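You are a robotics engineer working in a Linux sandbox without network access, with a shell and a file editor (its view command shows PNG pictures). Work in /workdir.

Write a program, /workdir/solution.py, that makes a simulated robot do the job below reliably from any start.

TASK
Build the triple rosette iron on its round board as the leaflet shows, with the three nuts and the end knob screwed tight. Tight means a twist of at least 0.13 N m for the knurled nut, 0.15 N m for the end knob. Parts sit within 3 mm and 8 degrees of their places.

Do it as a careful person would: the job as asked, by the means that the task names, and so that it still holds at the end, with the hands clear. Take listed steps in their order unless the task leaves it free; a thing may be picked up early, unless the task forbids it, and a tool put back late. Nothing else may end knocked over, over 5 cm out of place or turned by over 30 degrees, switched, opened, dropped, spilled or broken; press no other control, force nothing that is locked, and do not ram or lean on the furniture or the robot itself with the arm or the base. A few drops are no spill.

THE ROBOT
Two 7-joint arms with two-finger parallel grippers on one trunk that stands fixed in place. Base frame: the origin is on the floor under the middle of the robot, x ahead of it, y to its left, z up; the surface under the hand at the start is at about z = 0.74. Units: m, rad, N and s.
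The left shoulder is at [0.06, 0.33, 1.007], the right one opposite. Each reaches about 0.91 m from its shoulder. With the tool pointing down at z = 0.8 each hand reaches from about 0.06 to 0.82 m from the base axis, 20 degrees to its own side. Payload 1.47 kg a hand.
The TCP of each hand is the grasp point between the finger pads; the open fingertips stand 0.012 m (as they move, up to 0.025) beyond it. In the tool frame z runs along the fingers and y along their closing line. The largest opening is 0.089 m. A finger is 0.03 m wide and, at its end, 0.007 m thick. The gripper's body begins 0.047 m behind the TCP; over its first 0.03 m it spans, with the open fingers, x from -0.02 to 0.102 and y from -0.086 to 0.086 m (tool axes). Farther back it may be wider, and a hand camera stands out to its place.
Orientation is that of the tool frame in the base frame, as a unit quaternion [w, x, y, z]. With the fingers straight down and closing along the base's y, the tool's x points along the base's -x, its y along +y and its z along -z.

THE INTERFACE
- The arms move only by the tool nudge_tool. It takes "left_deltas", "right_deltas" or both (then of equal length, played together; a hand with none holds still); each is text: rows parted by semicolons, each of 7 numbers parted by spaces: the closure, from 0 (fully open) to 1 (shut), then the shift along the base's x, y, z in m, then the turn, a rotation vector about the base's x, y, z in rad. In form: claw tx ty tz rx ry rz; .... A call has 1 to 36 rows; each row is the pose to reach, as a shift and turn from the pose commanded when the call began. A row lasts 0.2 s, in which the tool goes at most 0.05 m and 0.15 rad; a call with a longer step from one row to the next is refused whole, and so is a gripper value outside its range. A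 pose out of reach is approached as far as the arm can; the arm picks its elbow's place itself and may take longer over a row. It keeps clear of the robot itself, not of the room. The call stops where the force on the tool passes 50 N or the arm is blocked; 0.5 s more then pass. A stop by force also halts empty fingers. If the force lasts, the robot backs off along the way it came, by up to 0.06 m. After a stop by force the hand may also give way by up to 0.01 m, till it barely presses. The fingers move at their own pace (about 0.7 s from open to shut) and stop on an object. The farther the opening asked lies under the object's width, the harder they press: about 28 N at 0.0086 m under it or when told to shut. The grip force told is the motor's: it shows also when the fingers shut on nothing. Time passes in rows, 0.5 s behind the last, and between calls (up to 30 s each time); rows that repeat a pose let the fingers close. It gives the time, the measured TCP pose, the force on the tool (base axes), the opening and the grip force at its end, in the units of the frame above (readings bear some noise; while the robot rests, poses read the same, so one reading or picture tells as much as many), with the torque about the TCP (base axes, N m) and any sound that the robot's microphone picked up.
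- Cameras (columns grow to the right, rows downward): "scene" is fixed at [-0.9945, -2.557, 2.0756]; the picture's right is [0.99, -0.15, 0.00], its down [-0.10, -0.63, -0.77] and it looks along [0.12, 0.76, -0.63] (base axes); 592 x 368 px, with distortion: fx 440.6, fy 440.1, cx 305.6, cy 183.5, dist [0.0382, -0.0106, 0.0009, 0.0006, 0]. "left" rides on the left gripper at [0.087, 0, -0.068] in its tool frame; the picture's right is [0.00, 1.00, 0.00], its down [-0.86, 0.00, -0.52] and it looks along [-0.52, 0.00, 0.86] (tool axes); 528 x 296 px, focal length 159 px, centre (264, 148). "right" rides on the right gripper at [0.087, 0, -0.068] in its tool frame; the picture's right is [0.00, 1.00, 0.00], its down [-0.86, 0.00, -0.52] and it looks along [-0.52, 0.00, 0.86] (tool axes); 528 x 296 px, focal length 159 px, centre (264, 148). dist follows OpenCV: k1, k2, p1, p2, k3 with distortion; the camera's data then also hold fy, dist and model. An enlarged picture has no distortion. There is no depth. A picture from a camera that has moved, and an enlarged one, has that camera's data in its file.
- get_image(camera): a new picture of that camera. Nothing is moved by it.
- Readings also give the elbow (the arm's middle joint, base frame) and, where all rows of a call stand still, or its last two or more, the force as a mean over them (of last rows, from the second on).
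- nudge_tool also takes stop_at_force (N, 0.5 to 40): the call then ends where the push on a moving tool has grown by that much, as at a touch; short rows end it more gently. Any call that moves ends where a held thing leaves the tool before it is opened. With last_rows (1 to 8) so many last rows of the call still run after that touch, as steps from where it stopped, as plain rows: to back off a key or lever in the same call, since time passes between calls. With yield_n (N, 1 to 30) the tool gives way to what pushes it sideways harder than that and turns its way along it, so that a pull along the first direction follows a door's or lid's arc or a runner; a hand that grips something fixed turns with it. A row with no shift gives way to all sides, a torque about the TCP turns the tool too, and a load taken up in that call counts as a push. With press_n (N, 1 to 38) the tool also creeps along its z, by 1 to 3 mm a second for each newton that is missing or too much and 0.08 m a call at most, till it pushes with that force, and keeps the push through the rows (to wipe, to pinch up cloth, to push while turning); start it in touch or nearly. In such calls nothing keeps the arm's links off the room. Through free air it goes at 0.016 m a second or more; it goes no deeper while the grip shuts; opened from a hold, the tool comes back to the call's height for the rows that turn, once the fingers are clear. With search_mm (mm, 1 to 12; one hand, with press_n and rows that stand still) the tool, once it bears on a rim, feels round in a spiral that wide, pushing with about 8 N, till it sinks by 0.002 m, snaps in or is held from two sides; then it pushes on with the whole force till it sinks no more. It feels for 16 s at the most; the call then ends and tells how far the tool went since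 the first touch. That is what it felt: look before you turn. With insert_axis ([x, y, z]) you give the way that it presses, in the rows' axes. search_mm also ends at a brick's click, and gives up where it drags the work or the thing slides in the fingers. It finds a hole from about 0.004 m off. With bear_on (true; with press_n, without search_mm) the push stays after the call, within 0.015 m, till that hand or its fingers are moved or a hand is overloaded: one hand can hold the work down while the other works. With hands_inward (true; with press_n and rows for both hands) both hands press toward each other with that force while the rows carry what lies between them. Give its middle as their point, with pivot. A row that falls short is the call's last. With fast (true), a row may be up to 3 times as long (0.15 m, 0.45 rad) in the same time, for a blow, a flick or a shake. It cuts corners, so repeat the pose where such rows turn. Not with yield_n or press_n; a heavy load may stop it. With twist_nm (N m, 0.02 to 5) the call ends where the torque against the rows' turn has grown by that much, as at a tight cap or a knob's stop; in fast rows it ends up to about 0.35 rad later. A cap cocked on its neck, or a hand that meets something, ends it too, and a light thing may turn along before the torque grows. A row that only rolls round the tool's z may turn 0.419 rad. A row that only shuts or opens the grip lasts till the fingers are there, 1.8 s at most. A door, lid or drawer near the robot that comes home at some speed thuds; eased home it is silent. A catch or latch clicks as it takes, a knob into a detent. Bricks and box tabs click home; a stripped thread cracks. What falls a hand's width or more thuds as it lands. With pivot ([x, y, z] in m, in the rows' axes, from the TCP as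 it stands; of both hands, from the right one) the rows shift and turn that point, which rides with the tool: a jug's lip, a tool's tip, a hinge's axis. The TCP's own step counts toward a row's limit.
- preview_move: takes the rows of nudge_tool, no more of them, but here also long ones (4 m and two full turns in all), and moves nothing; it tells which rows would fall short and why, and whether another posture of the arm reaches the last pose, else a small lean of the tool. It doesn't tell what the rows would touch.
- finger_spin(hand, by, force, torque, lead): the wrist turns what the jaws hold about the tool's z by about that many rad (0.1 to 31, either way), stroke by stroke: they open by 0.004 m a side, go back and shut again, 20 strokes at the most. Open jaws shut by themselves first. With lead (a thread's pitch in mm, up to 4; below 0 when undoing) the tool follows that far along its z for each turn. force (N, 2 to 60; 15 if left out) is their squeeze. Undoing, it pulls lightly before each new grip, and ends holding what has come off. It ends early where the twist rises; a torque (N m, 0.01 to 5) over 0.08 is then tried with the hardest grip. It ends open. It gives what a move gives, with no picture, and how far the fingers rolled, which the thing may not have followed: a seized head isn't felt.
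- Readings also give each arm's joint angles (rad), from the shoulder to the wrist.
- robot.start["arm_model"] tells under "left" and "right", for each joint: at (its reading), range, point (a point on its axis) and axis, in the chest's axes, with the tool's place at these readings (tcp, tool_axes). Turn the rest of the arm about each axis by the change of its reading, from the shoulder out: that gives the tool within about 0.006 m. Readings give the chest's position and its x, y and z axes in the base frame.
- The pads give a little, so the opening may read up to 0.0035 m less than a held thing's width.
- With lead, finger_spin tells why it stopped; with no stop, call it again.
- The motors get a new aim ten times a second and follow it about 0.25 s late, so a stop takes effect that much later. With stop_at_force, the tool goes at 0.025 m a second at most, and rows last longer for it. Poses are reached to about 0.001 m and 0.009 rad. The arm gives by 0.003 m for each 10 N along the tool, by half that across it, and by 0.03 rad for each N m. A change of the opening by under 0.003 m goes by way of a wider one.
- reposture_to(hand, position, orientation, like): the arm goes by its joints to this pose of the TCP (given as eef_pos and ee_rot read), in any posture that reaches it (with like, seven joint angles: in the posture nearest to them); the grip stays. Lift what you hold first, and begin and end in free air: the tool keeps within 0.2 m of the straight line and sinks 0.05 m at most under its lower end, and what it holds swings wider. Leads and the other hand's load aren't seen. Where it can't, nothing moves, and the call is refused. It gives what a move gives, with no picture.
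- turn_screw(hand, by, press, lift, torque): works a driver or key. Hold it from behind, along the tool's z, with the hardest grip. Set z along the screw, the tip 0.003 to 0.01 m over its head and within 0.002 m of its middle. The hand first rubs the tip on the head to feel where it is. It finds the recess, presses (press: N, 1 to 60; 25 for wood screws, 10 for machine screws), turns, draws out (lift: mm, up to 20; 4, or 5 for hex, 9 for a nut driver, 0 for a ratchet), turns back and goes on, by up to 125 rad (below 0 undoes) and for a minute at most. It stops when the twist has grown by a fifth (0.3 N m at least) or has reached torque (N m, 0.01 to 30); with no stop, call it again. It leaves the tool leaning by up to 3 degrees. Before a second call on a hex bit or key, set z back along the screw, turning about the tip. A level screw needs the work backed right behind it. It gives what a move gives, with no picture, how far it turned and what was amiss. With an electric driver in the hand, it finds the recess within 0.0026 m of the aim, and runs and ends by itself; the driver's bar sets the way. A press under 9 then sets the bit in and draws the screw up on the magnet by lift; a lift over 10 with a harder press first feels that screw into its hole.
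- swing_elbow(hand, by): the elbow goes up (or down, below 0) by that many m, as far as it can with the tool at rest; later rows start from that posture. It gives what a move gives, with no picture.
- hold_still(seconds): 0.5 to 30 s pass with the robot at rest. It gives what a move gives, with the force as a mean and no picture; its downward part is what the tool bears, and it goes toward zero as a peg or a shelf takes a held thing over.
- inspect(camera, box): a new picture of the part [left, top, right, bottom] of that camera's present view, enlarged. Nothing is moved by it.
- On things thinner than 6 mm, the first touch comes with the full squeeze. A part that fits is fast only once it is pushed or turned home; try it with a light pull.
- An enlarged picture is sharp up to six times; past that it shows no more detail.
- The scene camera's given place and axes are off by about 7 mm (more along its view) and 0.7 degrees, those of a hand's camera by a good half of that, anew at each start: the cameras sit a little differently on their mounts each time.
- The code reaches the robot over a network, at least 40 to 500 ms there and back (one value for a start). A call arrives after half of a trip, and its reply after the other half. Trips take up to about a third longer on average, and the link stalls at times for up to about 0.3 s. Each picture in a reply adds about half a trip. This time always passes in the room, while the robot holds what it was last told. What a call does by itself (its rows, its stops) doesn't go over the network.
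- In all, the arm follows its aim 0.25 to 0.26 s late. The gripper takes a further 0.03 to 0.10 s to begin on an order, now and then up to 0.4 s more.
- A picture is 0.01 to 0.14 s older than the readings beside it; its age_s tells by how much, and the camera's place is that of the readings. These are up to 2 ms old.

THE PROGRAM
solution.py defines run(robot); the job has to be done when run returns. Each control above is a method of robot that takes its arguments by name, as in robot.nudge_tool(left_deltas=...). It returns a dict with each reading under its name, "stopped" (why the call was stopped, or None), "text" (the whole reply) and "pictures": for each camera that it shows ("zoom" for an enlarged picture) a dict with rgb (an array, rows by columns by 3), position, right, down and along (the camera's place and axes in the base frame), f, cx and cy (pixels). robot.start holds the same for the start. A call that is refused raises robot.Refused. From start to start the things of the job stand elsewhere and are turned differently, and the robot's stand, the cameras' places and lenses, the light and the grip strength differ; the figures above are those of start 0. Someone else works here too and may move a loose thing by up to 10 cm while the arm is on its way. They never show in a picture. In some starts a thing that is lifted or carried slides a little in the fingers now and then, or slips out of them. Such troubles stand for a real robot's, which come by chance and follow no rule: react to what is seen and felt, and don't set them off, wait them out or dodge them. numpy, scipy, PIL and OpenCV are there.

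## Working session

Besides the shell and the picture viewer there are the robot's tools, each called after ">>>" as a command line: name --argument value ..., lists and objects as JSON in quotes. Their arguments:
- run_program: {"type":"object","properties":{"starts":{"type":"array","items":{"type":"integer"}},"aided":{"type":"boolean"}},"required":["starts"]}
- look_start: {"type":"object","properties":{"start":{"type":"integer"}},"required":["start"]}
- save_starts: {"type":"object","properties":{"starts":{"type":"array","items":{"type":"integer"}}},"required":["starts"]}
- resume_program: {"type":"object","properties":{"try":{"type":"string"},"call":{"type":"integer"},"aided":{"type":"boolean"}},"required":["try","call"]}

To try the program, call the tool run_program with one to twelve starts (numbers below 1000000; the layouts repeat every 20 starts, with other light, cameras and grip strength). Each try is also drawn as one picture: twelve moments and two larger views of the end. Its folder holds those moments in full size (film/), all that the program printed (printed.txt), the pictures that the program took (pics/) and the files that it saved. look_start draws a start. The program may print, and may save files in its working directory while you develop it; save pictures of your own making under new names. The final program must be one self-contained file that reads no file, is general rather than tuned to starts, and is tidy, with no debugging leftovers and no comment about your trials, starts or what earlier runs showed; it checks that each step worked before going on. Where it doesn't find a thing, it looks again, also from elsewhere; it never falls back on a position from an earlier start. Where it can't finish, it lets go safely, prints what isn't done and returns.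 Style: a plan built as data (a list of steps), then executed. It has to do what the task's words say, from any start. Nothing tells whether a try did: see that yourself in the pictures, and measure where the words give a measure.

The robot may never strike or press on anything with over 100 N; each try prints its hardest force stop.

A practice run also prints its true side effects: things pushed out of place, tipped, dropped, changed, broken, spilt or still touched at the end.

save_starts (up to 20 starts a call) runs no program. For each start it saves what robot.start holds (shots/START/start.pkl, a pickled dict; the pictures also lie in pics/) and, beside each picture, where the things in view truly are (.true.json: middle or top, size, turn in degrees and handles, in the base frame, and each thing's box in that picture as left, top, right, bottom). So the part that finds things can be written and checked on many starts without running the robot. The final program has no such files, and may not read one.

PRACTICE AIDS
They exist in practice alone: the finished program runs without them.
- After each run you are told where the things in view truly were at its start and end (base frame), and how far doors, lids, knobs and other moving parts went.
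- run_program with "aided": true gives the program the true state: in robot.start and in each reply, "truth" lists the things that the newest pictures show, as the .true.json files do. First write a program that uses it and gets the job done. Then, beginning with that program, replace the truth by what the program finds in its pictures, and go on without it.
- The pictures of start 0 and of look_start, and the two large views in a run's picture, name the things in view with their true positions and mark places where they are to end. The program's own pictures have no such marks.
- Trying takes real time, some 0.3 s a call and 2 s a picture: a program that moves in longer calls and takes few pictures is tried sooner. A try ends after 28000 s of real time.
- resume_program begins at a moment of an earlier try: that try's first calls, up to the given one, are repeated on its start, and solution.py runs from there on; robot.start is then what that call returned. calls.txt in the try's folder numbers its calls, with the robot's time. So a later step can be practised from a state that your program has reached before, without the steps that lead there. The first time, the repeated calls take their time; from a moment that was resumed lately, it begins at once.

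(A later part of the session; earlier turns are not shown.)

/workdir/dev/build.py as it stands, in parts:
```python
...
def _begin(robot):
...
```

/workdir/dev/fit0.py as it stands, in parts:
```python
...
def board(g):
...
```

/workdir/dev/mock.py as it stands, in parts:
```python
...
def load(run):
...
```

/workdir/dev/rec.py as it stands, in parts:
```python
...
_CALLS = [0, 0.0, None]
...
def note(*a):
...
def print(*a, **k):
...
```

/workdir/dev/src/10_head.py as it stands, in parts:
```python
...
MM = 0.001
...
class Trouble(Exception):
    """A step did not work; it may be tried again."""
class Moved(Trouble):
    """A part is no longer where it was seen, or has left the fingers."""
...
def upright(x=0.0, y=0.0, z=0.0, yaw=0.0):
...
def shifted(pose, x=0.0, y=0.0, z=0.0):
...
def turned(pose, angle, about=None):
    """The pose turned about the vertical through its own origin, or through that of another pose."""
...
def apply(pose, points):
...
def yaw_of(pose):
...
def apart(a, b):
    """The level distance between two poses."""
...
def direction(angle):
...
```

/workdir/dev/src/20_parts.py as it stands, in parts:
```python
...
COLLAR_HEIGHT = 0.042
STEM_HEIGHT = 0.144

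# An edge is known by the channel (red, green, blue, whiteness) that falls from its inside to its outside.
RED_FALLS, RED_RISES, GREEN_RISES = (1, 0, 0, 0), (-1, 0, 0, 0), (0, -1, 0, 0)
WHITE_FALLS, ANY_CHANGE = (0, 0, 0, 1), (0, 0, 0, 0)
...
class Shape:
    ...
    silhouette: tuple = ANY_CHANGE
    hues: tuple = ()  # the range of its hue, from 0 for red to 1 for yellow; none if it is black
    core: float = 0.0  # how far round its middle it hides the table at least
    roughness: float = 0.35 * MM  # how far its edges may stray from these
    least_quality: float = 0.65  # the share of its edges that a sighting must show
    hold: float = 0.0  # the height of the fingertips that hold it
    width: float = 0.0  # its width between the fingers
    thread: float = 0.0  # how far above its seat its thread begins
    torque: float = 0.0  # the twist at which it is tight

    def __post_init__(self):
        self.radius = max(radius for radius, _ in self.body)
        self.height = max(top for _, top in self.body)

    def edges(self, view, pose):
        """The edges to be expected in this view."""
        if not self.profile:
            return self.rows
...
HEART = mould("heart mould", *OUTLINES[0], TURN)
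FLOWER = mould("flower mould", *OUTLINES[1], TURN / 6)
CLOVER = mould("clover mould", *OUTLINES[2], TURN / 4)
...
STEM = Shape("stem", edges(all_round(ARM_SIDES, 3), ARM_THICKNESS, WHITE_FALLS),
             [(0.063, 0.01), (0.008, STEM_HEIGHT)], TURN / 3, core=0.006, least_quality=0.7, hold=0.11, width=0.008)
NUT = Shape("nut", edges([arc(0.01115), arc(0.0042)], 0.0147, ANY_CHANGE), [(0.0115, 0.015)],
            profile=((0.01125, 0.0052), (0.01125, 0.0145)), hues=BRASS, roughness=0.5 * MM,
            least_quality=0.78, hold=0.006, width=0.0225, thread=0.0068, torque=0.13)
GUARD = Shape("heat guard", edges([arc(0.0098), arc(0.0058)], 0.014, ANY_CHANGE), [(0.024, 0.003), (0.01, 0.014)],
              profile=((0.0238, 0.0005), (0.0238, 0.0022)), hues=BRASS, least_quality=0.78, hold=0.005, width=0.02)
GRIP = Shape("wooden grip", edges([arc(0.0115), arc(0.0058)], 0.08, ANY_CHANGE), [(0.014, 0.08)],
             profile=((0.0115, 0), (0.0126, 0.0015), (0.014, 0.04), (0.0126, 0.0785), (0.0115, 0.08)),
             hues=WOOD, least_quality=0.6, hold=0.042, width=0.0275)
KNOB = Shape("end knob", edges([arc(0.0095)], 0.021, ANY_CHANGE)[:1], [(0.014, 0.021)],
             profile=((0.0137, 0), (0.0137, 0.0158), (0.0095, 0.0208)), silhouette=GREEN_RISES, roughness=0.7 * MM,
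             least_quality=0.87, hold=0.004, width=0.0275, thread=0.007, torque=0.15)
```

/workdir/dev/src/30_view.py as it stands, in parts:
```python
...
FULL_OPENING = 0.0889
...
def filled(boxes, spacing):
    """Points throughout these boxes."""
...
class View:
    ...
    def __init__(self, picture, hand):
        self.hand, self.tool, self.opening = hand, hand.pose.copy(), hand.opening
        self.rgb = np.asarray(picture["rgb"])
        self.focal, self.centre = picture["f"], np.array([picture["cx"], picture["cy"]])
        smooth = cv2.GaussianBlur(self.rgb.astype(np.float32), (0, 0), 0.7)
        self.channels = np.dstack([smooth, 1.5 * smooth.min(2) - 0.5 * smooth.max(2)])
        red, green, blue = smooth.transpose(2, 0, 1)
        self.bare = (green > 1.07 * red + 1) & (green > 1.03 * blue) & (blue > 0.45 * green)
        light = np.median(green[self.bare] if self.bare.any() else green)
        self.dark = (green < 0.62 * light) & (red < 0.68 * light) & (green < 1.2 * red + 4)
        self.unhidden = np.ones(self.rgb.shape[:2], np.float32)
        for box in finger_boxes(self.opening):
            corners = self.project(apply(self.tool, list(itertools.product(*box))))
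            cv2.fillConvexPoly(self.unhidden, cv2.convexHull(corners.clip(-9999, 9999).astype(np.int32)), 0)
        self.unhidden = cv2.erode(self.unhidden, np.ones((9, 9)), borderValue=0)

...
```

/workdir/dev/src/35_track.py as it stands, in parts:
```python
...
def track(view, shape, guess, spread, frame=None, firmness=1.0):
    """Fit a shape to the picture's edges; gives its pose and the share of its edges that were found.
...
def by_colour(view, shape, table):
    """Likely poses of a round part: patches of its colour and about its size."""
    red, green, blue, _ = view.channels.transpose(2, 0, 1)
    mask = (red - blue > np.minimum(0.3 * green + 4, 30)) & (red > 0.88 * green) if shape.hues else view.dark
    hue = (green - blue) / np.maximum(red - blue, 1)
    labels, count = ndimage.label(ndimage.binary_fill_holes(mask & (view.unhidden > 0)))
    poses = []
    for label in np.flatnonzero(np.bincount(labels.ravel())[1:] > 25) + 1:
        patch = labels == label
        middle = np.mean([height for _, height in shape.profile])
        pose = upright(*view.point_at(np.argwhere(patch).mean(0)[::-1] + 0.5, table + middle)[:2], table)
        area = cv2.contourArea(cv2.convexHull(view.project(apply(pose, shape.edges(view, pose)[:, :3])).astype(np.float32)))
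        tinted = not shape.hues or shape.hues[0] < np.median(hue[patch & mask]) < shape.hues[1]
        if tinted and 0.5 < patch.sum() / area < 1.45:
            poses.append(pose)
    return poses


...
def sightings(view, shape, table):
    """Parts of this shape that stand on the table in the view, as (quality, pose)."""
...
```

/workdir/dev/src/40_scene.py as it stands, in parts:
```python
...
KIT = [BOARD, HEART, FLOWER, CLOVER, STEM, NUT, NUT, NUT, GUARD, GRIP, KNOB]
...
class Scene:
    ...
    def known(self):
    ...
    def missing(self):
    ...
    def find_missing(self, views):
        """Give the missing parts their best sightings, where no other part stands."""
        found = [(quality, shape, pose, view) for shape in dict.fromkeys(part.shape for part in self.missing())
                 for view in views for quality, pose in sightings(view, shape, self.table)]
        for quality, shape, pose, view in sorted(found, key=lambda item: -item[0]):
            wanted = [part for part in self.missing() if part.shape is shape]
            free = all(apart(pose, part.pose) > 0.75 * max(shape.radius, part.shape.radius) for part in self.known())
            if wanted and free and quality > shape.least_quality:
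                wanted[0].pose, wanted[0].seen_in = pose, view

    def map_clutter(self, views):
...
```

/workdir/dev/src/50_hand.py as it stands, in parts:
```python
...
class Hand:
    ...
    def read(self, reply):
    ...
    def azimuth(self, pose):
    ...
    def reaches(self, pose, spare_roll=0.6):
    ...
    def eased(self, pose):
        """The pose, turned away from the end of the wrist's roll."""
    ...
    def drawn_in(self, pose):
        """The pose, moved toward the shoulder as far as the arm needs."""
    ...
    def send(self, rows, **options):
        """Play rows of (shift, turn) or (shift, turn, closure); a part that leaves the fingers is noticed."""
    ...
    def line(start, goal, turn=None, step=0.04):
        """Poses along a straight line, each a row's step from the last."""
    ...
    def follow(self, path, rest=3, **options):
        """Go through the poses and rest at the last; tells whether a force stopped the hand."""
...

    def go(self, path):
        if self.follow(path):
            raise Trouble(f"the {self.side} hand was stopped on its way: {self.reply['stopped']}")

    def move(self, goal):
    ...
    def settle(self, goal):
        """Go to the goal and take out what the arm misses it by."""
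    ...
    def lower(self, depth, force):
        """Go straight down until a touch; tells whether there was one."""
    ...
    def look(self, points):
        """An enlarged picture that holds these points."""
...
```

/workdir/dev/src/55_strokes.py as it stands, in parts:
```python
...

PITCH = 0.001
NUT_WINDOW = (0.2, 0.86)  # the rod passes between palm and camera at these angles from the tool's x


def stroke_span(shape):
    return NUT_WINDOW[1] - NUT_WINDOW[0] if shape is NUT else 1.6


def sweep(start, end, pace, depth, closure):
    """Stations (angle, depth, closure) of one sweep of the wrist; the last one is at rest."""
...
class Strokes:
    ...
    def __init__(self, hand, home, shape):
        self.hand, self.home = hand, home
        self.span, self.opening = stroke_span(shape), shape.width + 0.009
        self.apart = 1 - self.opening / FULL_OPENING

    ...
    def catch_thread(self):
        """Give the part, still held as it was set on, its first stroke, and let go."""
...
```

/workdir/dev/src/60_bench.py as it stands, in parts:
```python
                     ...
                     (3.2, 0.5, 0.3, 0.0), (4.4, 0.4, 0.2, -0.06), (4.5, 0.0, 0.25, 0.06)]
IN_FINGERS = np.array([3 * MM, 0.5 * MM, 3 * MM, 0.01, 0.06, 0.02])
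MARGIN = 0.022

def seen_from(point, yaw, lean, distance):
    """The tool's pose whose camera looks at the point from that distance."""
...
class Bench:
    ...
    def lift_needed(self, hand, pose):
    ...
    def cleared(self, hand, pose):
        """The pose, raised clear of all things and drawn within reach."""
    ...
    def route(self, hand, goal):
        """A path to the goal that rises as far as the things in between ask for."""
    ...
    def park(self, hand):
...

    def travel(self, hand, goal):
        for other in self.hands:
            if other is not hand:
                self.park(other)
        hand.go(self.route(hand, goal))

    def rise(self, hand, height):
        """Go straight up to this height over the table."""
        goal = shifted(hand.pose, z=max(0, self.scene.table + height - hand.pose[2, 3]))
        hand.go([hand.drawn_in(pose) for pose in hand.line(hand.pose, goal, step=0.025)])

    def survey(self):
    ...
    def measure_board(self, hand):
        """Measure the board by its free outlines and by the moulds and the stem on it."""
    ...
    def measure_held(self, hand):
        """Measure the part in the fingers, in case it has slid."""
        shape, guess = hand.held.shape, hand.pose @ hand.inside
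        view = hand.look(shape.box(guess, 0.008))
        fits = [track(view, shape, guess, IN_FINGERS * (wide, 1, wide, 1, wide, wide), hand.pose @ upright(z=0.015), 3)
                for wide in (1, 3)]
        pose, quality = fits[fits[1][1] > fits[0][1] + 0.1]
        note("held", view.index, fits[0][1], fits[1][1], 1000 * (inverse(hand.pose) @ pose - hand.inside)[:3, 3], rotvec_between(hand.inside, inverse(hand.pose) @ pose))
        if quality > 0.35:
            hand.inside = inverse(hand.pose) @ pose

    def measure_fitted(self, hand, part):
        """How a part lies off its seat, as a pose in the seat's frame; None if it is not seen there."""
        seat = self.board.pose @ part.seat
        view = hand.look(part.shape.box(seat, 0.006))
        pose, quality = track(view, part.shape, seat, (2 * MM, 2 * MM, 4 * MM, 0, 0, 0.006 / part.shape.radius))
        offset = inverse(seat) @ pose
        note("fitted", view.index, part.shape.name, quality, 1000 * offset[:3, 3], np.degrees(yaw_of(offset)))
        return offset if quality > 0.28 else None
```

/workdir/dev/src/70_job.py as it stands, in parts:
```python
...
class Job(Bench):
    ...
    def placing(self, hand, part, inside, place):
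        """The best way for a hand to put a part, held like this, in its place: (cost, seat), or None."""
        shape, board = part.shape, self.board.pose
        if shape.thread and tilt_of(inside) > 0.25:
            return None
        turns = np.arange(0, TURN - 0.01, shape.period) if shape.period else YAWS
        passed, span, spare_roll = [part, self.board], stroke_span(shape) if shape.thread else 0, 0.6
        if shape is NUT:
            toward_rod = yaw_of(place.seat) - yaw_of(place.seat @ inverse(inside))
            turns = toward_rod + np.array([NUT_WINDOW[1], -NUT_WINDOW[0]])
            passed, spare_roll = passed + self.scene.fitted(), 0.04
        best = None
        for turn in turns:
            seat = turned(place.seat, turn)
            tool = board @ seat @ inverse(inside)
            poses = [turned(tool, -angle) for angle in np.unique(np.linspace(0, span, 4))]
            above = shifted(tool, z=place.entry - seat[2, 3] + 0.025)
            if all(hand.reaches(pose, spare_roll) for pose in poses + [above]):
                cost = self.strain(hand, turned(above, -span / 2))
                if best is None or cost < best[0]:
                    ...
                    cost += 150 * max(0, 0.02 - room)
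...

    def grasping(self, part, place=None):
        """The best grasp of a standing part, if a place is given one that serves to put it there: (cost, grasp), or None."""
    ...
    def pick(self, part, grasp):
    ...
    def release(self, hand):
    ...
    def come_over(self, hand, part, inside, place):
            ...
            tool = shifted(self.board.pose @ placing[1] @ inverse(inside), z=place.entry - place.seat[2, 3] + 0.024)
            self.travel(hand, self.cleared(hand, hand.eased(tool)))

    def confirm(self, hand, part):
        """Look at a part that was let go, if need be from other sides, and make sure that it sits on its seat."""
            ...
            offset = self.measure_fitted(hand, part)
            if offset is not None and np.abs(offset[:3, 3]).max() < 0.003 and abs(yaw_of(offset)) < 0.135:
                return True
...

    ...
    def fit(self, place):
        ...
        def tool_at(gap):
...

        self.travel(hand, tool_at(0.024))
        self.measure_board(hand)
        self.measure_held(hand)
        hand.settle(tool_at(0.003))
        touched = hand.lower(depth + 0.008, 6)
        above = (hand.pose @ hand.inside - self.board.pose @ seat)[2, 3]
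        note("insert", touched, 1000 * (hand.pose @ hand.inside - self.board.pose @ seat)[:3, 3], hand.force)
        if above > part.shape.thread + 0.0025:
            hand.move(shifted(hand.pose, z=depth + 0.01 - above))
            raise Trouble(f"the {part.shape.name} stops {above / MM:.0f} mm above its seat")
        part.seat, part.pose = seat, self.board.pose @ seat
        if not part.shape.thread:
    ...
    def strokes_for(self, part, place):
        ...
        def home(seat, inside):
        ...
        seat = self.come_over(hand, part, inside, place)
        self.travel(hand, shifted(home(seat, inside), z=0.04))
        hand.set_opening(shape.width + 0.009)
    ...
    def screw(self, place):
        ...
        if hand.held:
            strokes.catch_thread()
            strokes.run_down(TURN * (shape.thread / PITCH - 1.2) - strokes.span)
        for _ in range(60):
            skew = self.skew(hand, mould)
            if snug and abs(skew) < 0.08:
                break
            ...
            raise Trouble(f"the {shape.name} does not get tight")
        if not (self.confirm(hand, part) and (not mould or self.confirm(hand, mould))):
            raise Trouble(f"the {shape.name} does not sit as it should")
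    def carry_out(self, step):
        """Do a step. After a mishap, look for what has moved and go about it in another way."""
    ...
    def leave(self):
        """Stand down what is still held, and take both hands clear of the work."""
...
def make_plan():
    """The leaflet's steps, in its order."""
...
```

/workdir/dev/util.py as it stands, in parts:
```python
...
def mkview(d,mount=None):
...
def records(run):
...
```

View /workdir/dev/t.png

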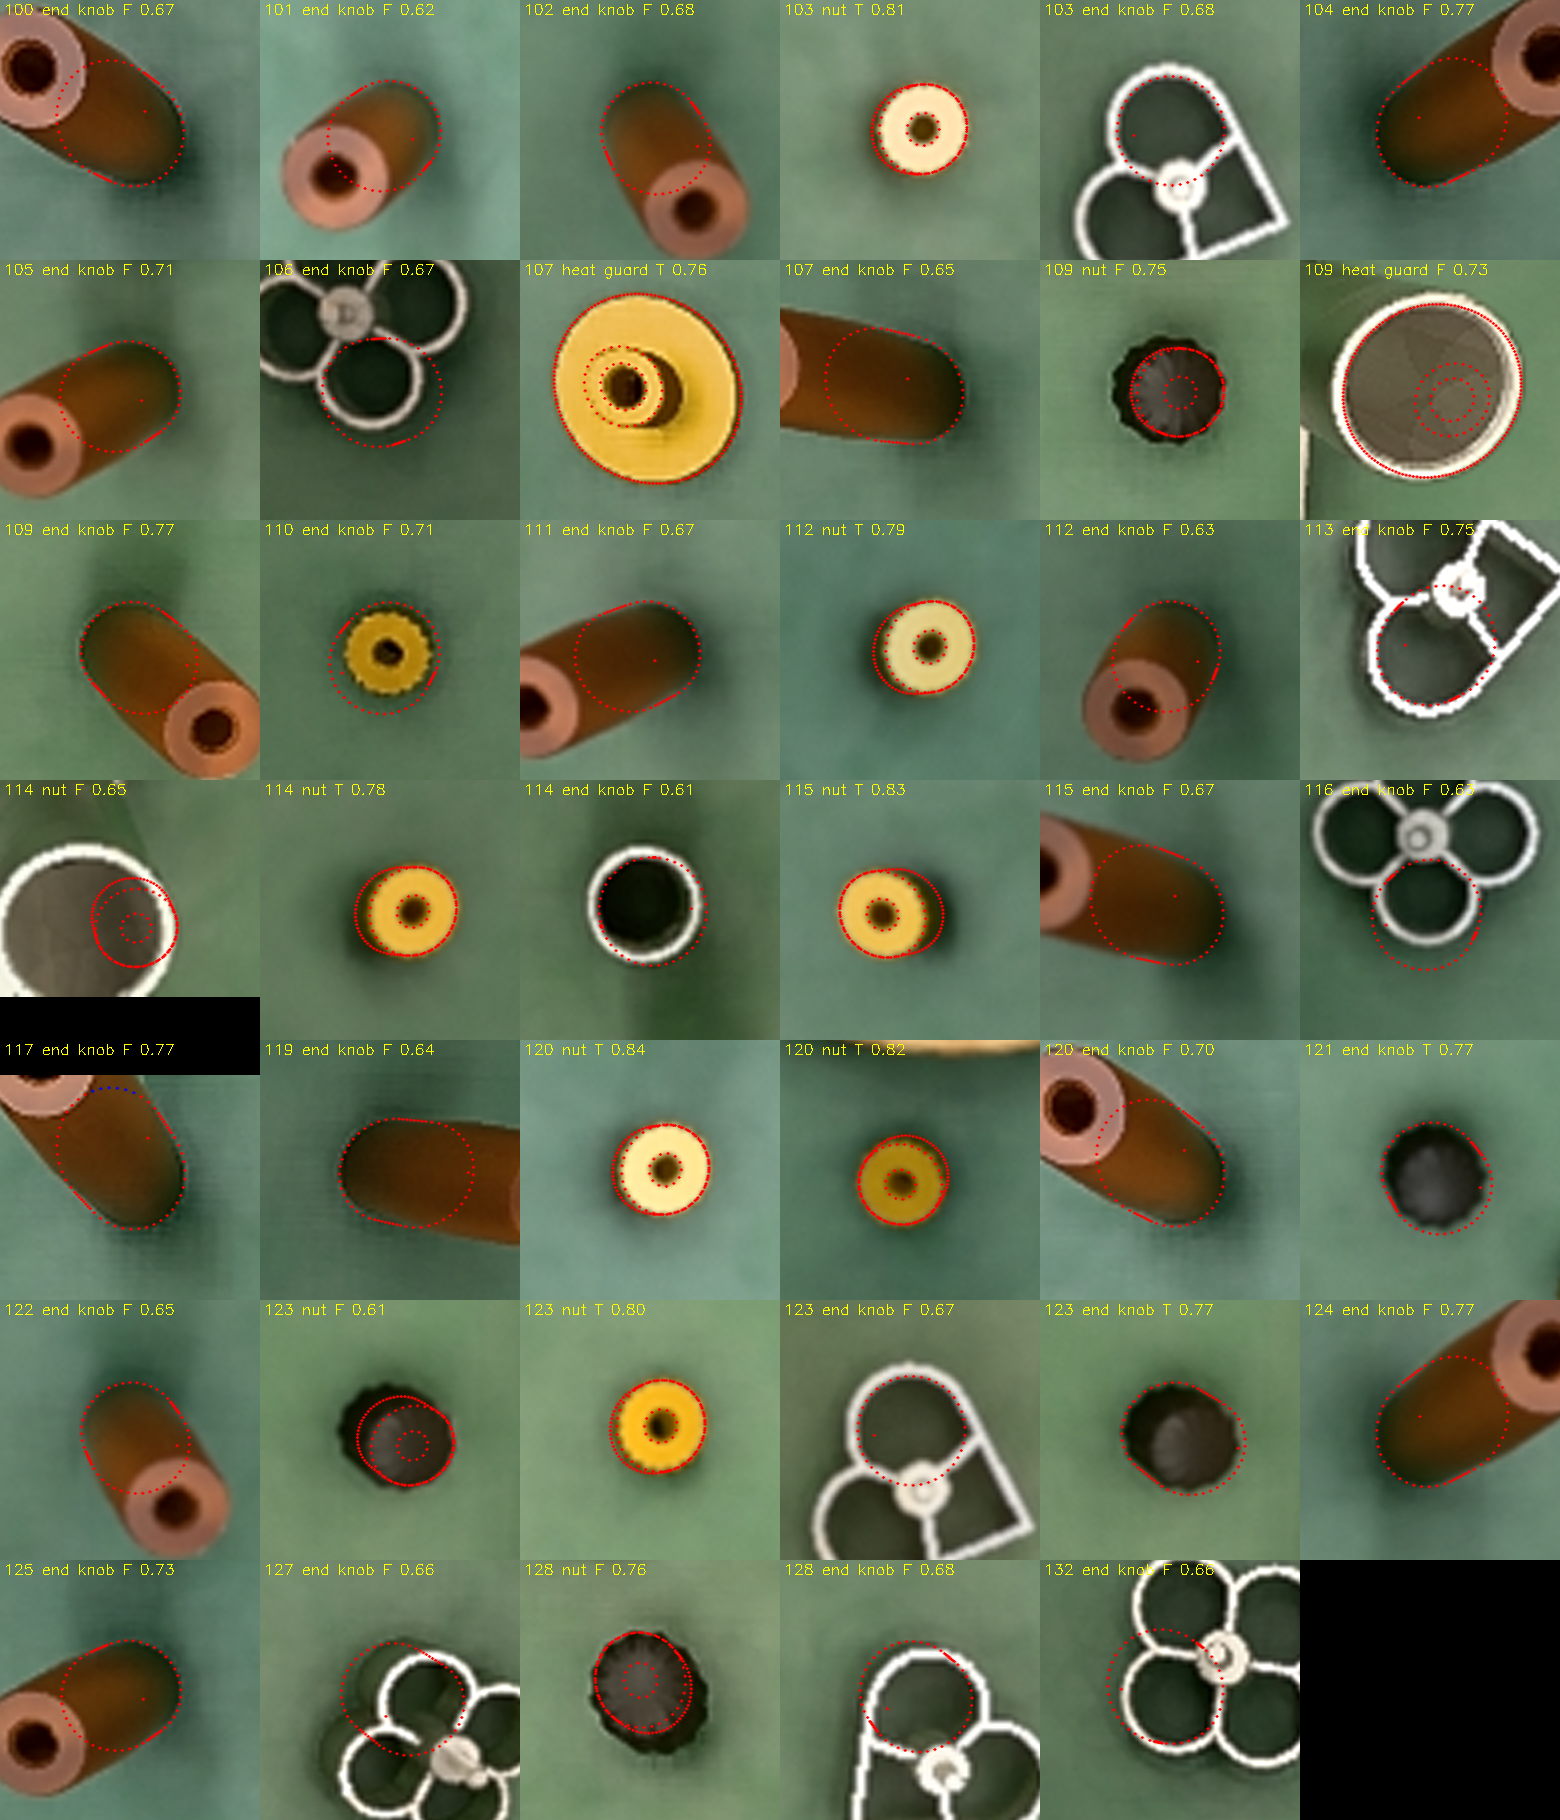

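```bash
cd /workdir/dev; python - <<'E'
def sub(p,a,b):
    s=open('src/'+p).read(); assert s.count(a)==1,(p,a,s.count(a)); open('src/'+p,'w').write(s.replace(a,b))
sub('30_view.py','''(green < 0.62 * light) & (red < 0.68 * light) & (green < 1.2 * red + 4)''','''(green < 0.62 * light) & (green < 1.2 * red + 4) & (red < 1.3 * green + 6)''')
sub('35_track.py','''        tinted = not shape.hues or shape.hues[0] < np.median(hue[patch & mask]) < shape.hues[1]
''','''        tinted = not shape.hues or (shape.hues[0] < np.median(hue[patch & mask]) < shape.hues[1]
                                    and np.percentile((red - blue)[patch], 75) > 45)
''')
sub('20_parts.py',"least_quality=0.78, hold=0.006","hold=0.006")
sub('20_parts.py',"least_quality=0.78, hold=0.005","hold=0.005")
sub('20_parts.py',"least_quality=0.87, hold=0.004","least_quality=0.72, hold=0.004")
sub('40_scene.py','''        found = [(quality, shape, pose, view) for shape in dict.fromkeys(part.shape for part in self.missing())
                 for view in views for quality, pose in sightings(view, shape, self.table)]
        for quality, shape, pose, view in sorted(found, key=lambda item: -item[0]):
            wanted = [part for part in self.missing() if part.shape is shape]
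            free = all(apart(pose, part.pose) > 0.75 * max(shape.radius, part.shape.radius) for part in self.known())
            if wanted and free and quality > shape.least_quality:
                wanted[0].pose, wanted[0].seen_in = pose, view
''','''        for shape in dict.fromkeys(part.shape for part in self.missing()):
            found = [(quality, pose, view) for view in views for quality, pose in sightings(view, shape, self.table)]
            for quality, pose, view in sorted(found, key=lambda item: -item[0]):
                wanted = [part for part in self.missing() if part.shape is shape]
                free = all(apart(pose, part.pose) > 0.75 * max(shape.radius, part.shape.radius) for part in self.known())
                if wanted and free and quality > shape.least_quality:
                    wanted[0].pose, wanted[0].seen_in = pose, view
''')
E
cat > k15.py <<'E'
from util import *
m={}
for run in sorted(glob.glob('../runs/02[234]_*'))[int(sys.argv[1])::2]:
    f=sorted(glob.glob(run+'/state_*_cal.pkl')+glob.glob(run+'/state_*_next2.pkl'))[0]; d=pickle.load(open(f,'rb'))
    V=[mkview(r) for r in records(run)[:12]]; out=[]
    for s in dict.fromkeys(KIT):
        T=[p for nm,p,_ in d['parts'] if nm==s.name]; best=[0]*len(T); false=(0,'')
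        for v in V:
            for q,po in sightings(v,s,.74):
                k=np.argmin([apart(po,t) for t in T])
                if apart(po,T[k])<0.02: best[k]=max(best[k],q)
                elif q>false[0]:
                    near=min(d['parts'],key=lambda p:apart(p[1],po)); false=(q,near[0][:6] if apart(near[1],po)<0.04 else str(po[:2,3].round(2)))
        m.setdefault(s.name,[]).append((min(best),false,run[-3:]))
for k,v in m.items(): print(k,'true',[(round(a[0],2).item() if a[0] else 0,a[2]) for a in sorted(v)[:3]],'false',[(round(a[1][0],2).item(),a[1][1],a[2]) for a in sorted(v,key=lambda a:-a[1][0])[:4] if a[1][0]])
E
export OMP_NUM_THREADS=1; (python k15.py 0 > a0.txt & python k15.py 1 > a1.txt; wait); cat a0.txt a1.txt
```

```text
board true [(0.82, '108'), (0.86, '110'), (0.86, '116')] false []
heart mould true [(0.86, '106'), (0.87, '118'), (0.88, '104')] false [(0.46, '[ 0.54 -0.46]', '112'), (0.41, 'clover', '124'), (0.39, 'clover', '130'), (0.37, 'clover', '118')]
flower mould true [(0.99, '112'), (1.0, '100'), (1.0, '102')] false []
clover mould true [(0.99, '130'), (1.0, '100'), (1.0, '104')] false [(0.44, 'heart ', '106'), (0.42, 'heart ', '114'), (0.41, 'heart ', '102'), (0.41, 'heart ', '110')]
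stem true [(0.87, '104'), (0.87, '124'), (0.88, '130')] false [(0.26, '[ 0.64 -0.59]', '130')]
nut true [(0.78, '114'), (0.79, '112'), (0.82, '120')] false [(0.5, 'wooden', '106')]
heat guard true [(0.87, '108'), (0.9, '102'), (0.9, '116')] false []
wooden grip true [(0.66, '118'), (0.7, '108'), (0.83, '110')] false []
end knob true [(0.93, '110'), (0.97, '108'), (0.98, '100')] false [(0.71, 'nut', '110'), (0.67, 'clover', '106'), (0.66, 'clover', '127'), (0.63, 'clover', '116')]
board true [(0.61, '121'), (0.67, '107'), (0.78, '103')] false []
heart mould true [(0.87, '119'), (0.88, '109'), (0.88, '117')] false [(0.43, '[ 0.54 -0.46]', '132'), (0.4, 'clover', '111'), (0.34, 'clover', '125'), (0.33, 'clover', '103')]
flower mould true [(0.98, '115'), (0.99, '111'), (0.99, '132')] false []
clover mould true [(0.96, '123'), (0.97, '103'), (0.98, '113')] false [(0.42, 'heart ', '107'), (0.41, 'heart ', '117'), (0.4, 'heart ', '113'), (0.36, 'heart ', '125')]
stem true [(0.94, '128'), (0.97, '107'), (0.97, '123')] false []
nut true [(0.8, '123'), (0.81, '103'), (0.83, '115')] false [(0.4, 'wooden', '119')]
heat guard true [(0.76, '107'), (0.86, '113'), (0.87, '115')] false [(0.38, '[ 0.68 -0.15]', '107'), (0.3, '[ 0.67 -0.19]', '115')]
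wooden grip true [(0.75, '123'), (0.92, '113'), (0.93, '128')] false []
end knob true [(0.77, '121'), (0.77, '123'), (0.97, '115')] false [(0.77, 'heart ', '109'), (0.75, 'heart ', '113'), (0.68, 'heart ', '128'), (0.68, 'heart ', '103')]
```

```bash
cd /workdir/dev; python - <<'E'
def sub(p,a,b):
    s=open('src/'+p).read(); assert s.count(a)==1,(p,a,s.count(a)); open('src/'+p,'w').write(s.replace(a,b))
sub('20_parts.py','''STEM_HEIGHT = 0.144
''','''STEM_HEIGHT = 0.144
PITCH = 0.001
NUT_WINDOW = (0.2, 0.86)  # the rod passes between palm and camera at these angles from the tool's x
''')
sub('20_parts.py','''    torque: float = 0.0  # the twist at which it is tight
''','''    stroke: float = 0.0  # how far the wrist turns it at a time
    torque: float = 0.0  # the twist at which it is tight
''')
sub('20_parts.py',"thread=0.0068, torque","thread=0.0068, stroke=NUT_WINDOW[1] - NUT_WINDOW[0], torque")
sub('20_parts.py',"thread=0.007, torque","thread=0.007, stroke=1.6, torque")
sub('55_strokes.py','''PITCH = 0.001
NUT_WINDOW = (0.2, 0.86)  # the rod passes between palm and camera at these angles from the tool's x


def stroke_span(shape):
    return NUT_WINDOW[1] - NUT_WINDOW[0] if shape is NUT else 1.6


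''','')
sub('55_strokes.py',"stroke_span(shape), shape","shape.stroke, shape")
sub('50_hand.py','''    def go(self, path):
        if self.follow(path):''','''    def go(self, path, **options):
        if self.follow(path, **options):''')
sub('60_bench.py','''    def travel(self, hand, goal):
        for other in self.hands:
            if other is not hand:
                self.park(other)
        hand.go(self.route(hand, goal))
''','''    def travel(self, hand, goal):
        """Go to the goal over all things; if it lies down among them, feel the way there."""
        for other in self.hands:
            if other is not hand:
                self.park(other)
        depth = self.lift_needed(hand, goal)
        above = shifted(goal, z=depth) if depth > 0.01 else goal
        hand.go(self.route(hand, hand.drawn_in(above)))
        if above is not goal:
            hand.go([hand.drawn_in(pose) for pose in hand.line(above, goal, step=0.02)], stop_at_force=8)
''')
sub('60_bench.py','''IN_FINGERS = np.array([3 * MM, 0.5 * MM, 3 * MM, 0.01, 0.06, 0.02])
''','''# How a held part may have moved: it slides down, or else it was pushed along the fingers.
IN_FINGERS = [(1 * MM, 0.5 * MM, 8 * MM, 0.01, 0.03, 0.03), (9 * MM, 0.5 * MM, 9 * MM, 0.01, 0.18, 0.06)]
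''')
sub('60_bench.py','''        fits = [track(view, shape, guess, IN_FINGERS * (wide, 1, wide, 1, wide, wide), hand.pose @ upright(z=0.015), 3)
                for wide in (1, 3)]
''','''        pads = upright(*apply(hand.pose, (0, 0, 0.015)), yaw_of(hand.pose))
        fits = [track(view, shape, guess, spread, pads, firmness=3) for spread in IN_FINGERS]
''')
sub('60_bench.py','''    def measure_fitted(self, hand, part):
        """How a part lies off its seat, as a pose in the seat's frame; None if it is not seen there."""
        seat = self.board.pose @ part.seat
''','''    def measure_fitted(self, hand, part, above=0.0):
        """How a part lies off its seat, or off a place that far above it, in the seat's frame; None if it is not there."""
        seat = shifted(self.board.pose @ part.seat, z=above)
''')
sub('70_job.py',"passed, span, spare_roll = [part, self.board], stroke_span(shape) if shape.thread else 0, 0.6","passed, span, spare_roll = [part, self.board], shape.stroke, 0.6")
sub('70_job.py',"self.travel(hand, self.cleared(hand, hand.eased(tool)))","self.travel(hand, self.cleared(hand, hand.eased(turned(tool, -part.shape.stroke / 2))))")
sub('70_job.py',"np.abs(offset[:3, 3]).max() < 0.003 and","np.abs(offset[:3, 3]).max() < 0.0035 and")
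sub('70_job.py','''        self.travel(hand, tool_at(0.024))
        self.measure_board(hand)
        self.measure_held(hand)
        hand.settle(tool_at(0.003))
        touched = hand.lower(depth + 0.008, 6)
        above = (hand.pose @ hand.inside - self.board.pose @ seat)[2, 3]
        note("insert", touched, 1000 * (hand.pose @ hand.inside - self.board.pose @ seat)[:3, 3], hand.force)
        if above > part.shape.thread + 0.0025:
            hand.move(shifted(hand.pose, z=depth + 0.01 - above))
            raise Trouble(f"the {part.shape.name} stops {above / MM:.0f} mm above its seat")
''','''        def shortfall():
            return (hand.pose @ hand.inside - self.board.pose @ seat)[2, 3] - part.shape.thread

        self.travel(hand, turned(tool_at(0.024), -part.shape.stroke / 2))
        self.measure_board(hand)
        self.measure_held(hand)
        hand.settle(tool_at(0.003))
        hand.lower(depth + 0.008, 6)
        note("insert", 1000 * (hand.pose @ hand.inside - self.board.pose @ seat)[:3, 3], hand.force)
        if shortfall() > 0.0015:
            self.measure_held(hand)
        if (short := shortfall()) > 0.0028:
            hand.move(tool_at(0.01))
            raise Trouble(f"the {part.shape.name} stops {short / MM:.0f} mm too high")
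''')
sub('70_job.py',"self.travel(hand, shifted(home(seat, inside), z=0.04))","self.travel(hand, shifted(turned(home(seat, inside), -shape.stroke / 2), z=0.04))")
sub('70_job.py','''            strokes.catch_thread()
''','''            strokes.catch_thread()
            if self.measure_fitted(hand, part, shape.thread) is None:
                part.seat = None
                raise Moved(part)
''')
sub('70_job.py','''        if not (self.confirm(hand, part) and''','''        hand.move(turned(strokes.home, -strokes.span / 2))
        if not (self.confirm(hand, part) and''')
E
grep -n "stroke" src/20_parts.py | head -20
```

```text
27:def stroke(start, end):
41:            all_round([stroke(0.008 * direction(half), 0.92 * notch)], count, np.pi / 6))
47:    half = [lobe, stroke(lobe[-1], (-0.0285, 0.0006))]
48:    spoke = stroke(0.0078 * direction(2.295), 0.018 * direction(2.295))
49:    return half + [curve[::-1] * (1, -1) for curve in half], [spoke, spoke * (1, -1), stroke((0.008, 0), (0.014, 0))]
80:    stroke: float = 0.0  # how far the wrist turns it at a time
94:        sides = [stroke(start, end) for start, end in zip(corners, np.roll(corners, -1, 0))]
118:ARM_SIDES = [stroke((0.014, -0.008), (0.058, -0.008)), stroke((0.062, -0.004), (0.062, 0.004)),
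119:             stroke((0.058, 0.008), (0.014, 0.008))]
124:            hold=0.006, width=0.0225, thread=0.0068, stroke=NUT_WINDOW[1] - NUT_WINDOW[0], torque=0.13)
132:             least_quality=0.72, hold=0.004, width=0.0275, thread=0.007, stroke=1.6, torque=0.15)
```

```bash
cd /workdir/dev; sed -i -E 's/def stroke\(/def segment(/; s/([\[ (])stroke\(/\1segment(/g' src/20_parts.py; grep -n "stroke(" src/*.py; cat > m3.py <<'E'

def run(robot):
    robot, job = _begin(robot)
    for step in make_plan()[:2]: job.carry_out(step)
    sc = job.scene
    rng = np.random.default_rng(int(abs(job.board.pose[0, 3]) * 1e6))
    order = [p for s in (NUT, KNOB, GUARD, HEART, FLOWER, CLOVER, STEM, GRIP) for p in sc.parts if p.shape is s]
    for part in order:
        for rep in range(3 if part.shape in (NUT, KNOB, GRIP, STEM) else 1):
            try:
                way = job.grasping(part)
                if not way or way[1].lean: break
                hand = way[1].hand
                job.pick(part, way[1])
                h, v = rng.choice([0.04, 0.08, 0.12, 0.18]), rng.choice([0.012, 0.024, 0.04])
                top = shifted(hand.pose, z=h)
                for k in range(30):
                    d = direction(rng.uniform(0, 7))
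                    line = [shifted(top, *(d * v * i)) for i in range(-4, 3)]
                    if all(job.lift_needed(hand, p) < 0.012 and hand.reaches(p, 0.2) for p in line): break
                else:
                    job.release(hand); job.rise(hand, 0.2); break
                hand.move(top); hand.move(line[0])
                c0 = hand.closure; c1 = 1 - (part.shape.width + 0.006) / FULL_OPENING
                hand.held = None; hand.closure = c1
                hand.send([((p - line[0])[:3, 3], np.zeros(3), c0 if i < 2 else c1) for i, p in enumerate(line[1:])] + [((line[-1] - line[0])[:3, 3], np.zeros(3), c1)] * 8)
                old = part.pose
                job.rise(hand, 0.22)
                centre = np.array([*old[:2, 3], sc.table])
                around = centre + filled([[(-0.11, 0.11), (-0.11, 0.11), (0, 0)]], (1, 1, 1))
                job.travel(hand, job.cleared(hand, seen_from(centre, hand.azimuth(old) + 3.1, 0.35, 0.34)))
                view = hand.look(around)
                name = {'nut': 'knurl', 'heat guard': 'heat ', 'end knob': 'end k', 'stem': 'three'}.get(part.shape.name, part.shape.name[:5])
                ts = [t for t in _CALLS[2] if t['name'][:5] == name and all(np.hypot(*(t['centre'][:2] - o.pose[:2, 3])) > 0.004 for o in sc.known() if o is not part and o.shape is part.shape)]
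                t = min(ts, key=lambda t: np.hypot(*(t['centre'][:2] - old[:2, 3]))) if ts else None
                note('DROP', part.shape.name, 'h', h, 'v', v * 5, 'view', view.index, t and (round(np.hypot(*(t['centre'][:2] - old[:2, 3])), 3), t['centre'], 'tilt', t['tilt'], t['yaw']))
                part.pose = None
                if t and t['tilt'] < 5 and t['centre'][2] < sc.table + part.shape.height / 2 + 0.003:
                    sc.find_missing([view])
                    if part.pose is not None: continue
                    note('NOT FOUND')
                if t:
                    c = np.array(t['centre'])
                    for turn, dist in ((3.1, 0.22), (2.0, 0.25), (4.2, 0.17)):
                        job.travel(hand, job.cleared(hand, seen_from(c, hand.azimuth(upright(*c)) + turn, 0.3, dist)))
                        note('lying view', hand.look(c + filled([[(-1, 1)] * 3], (2, 2, 2)) * max(0.03, 0.6 * part.shape.height)).index)
                break
            except Trouble as e:
                note('TROUBLE', e)
                if hand.held: job.release(hand)
                break
    job.leave()
E
python build.py m3.py
```

```text
(no output)
```

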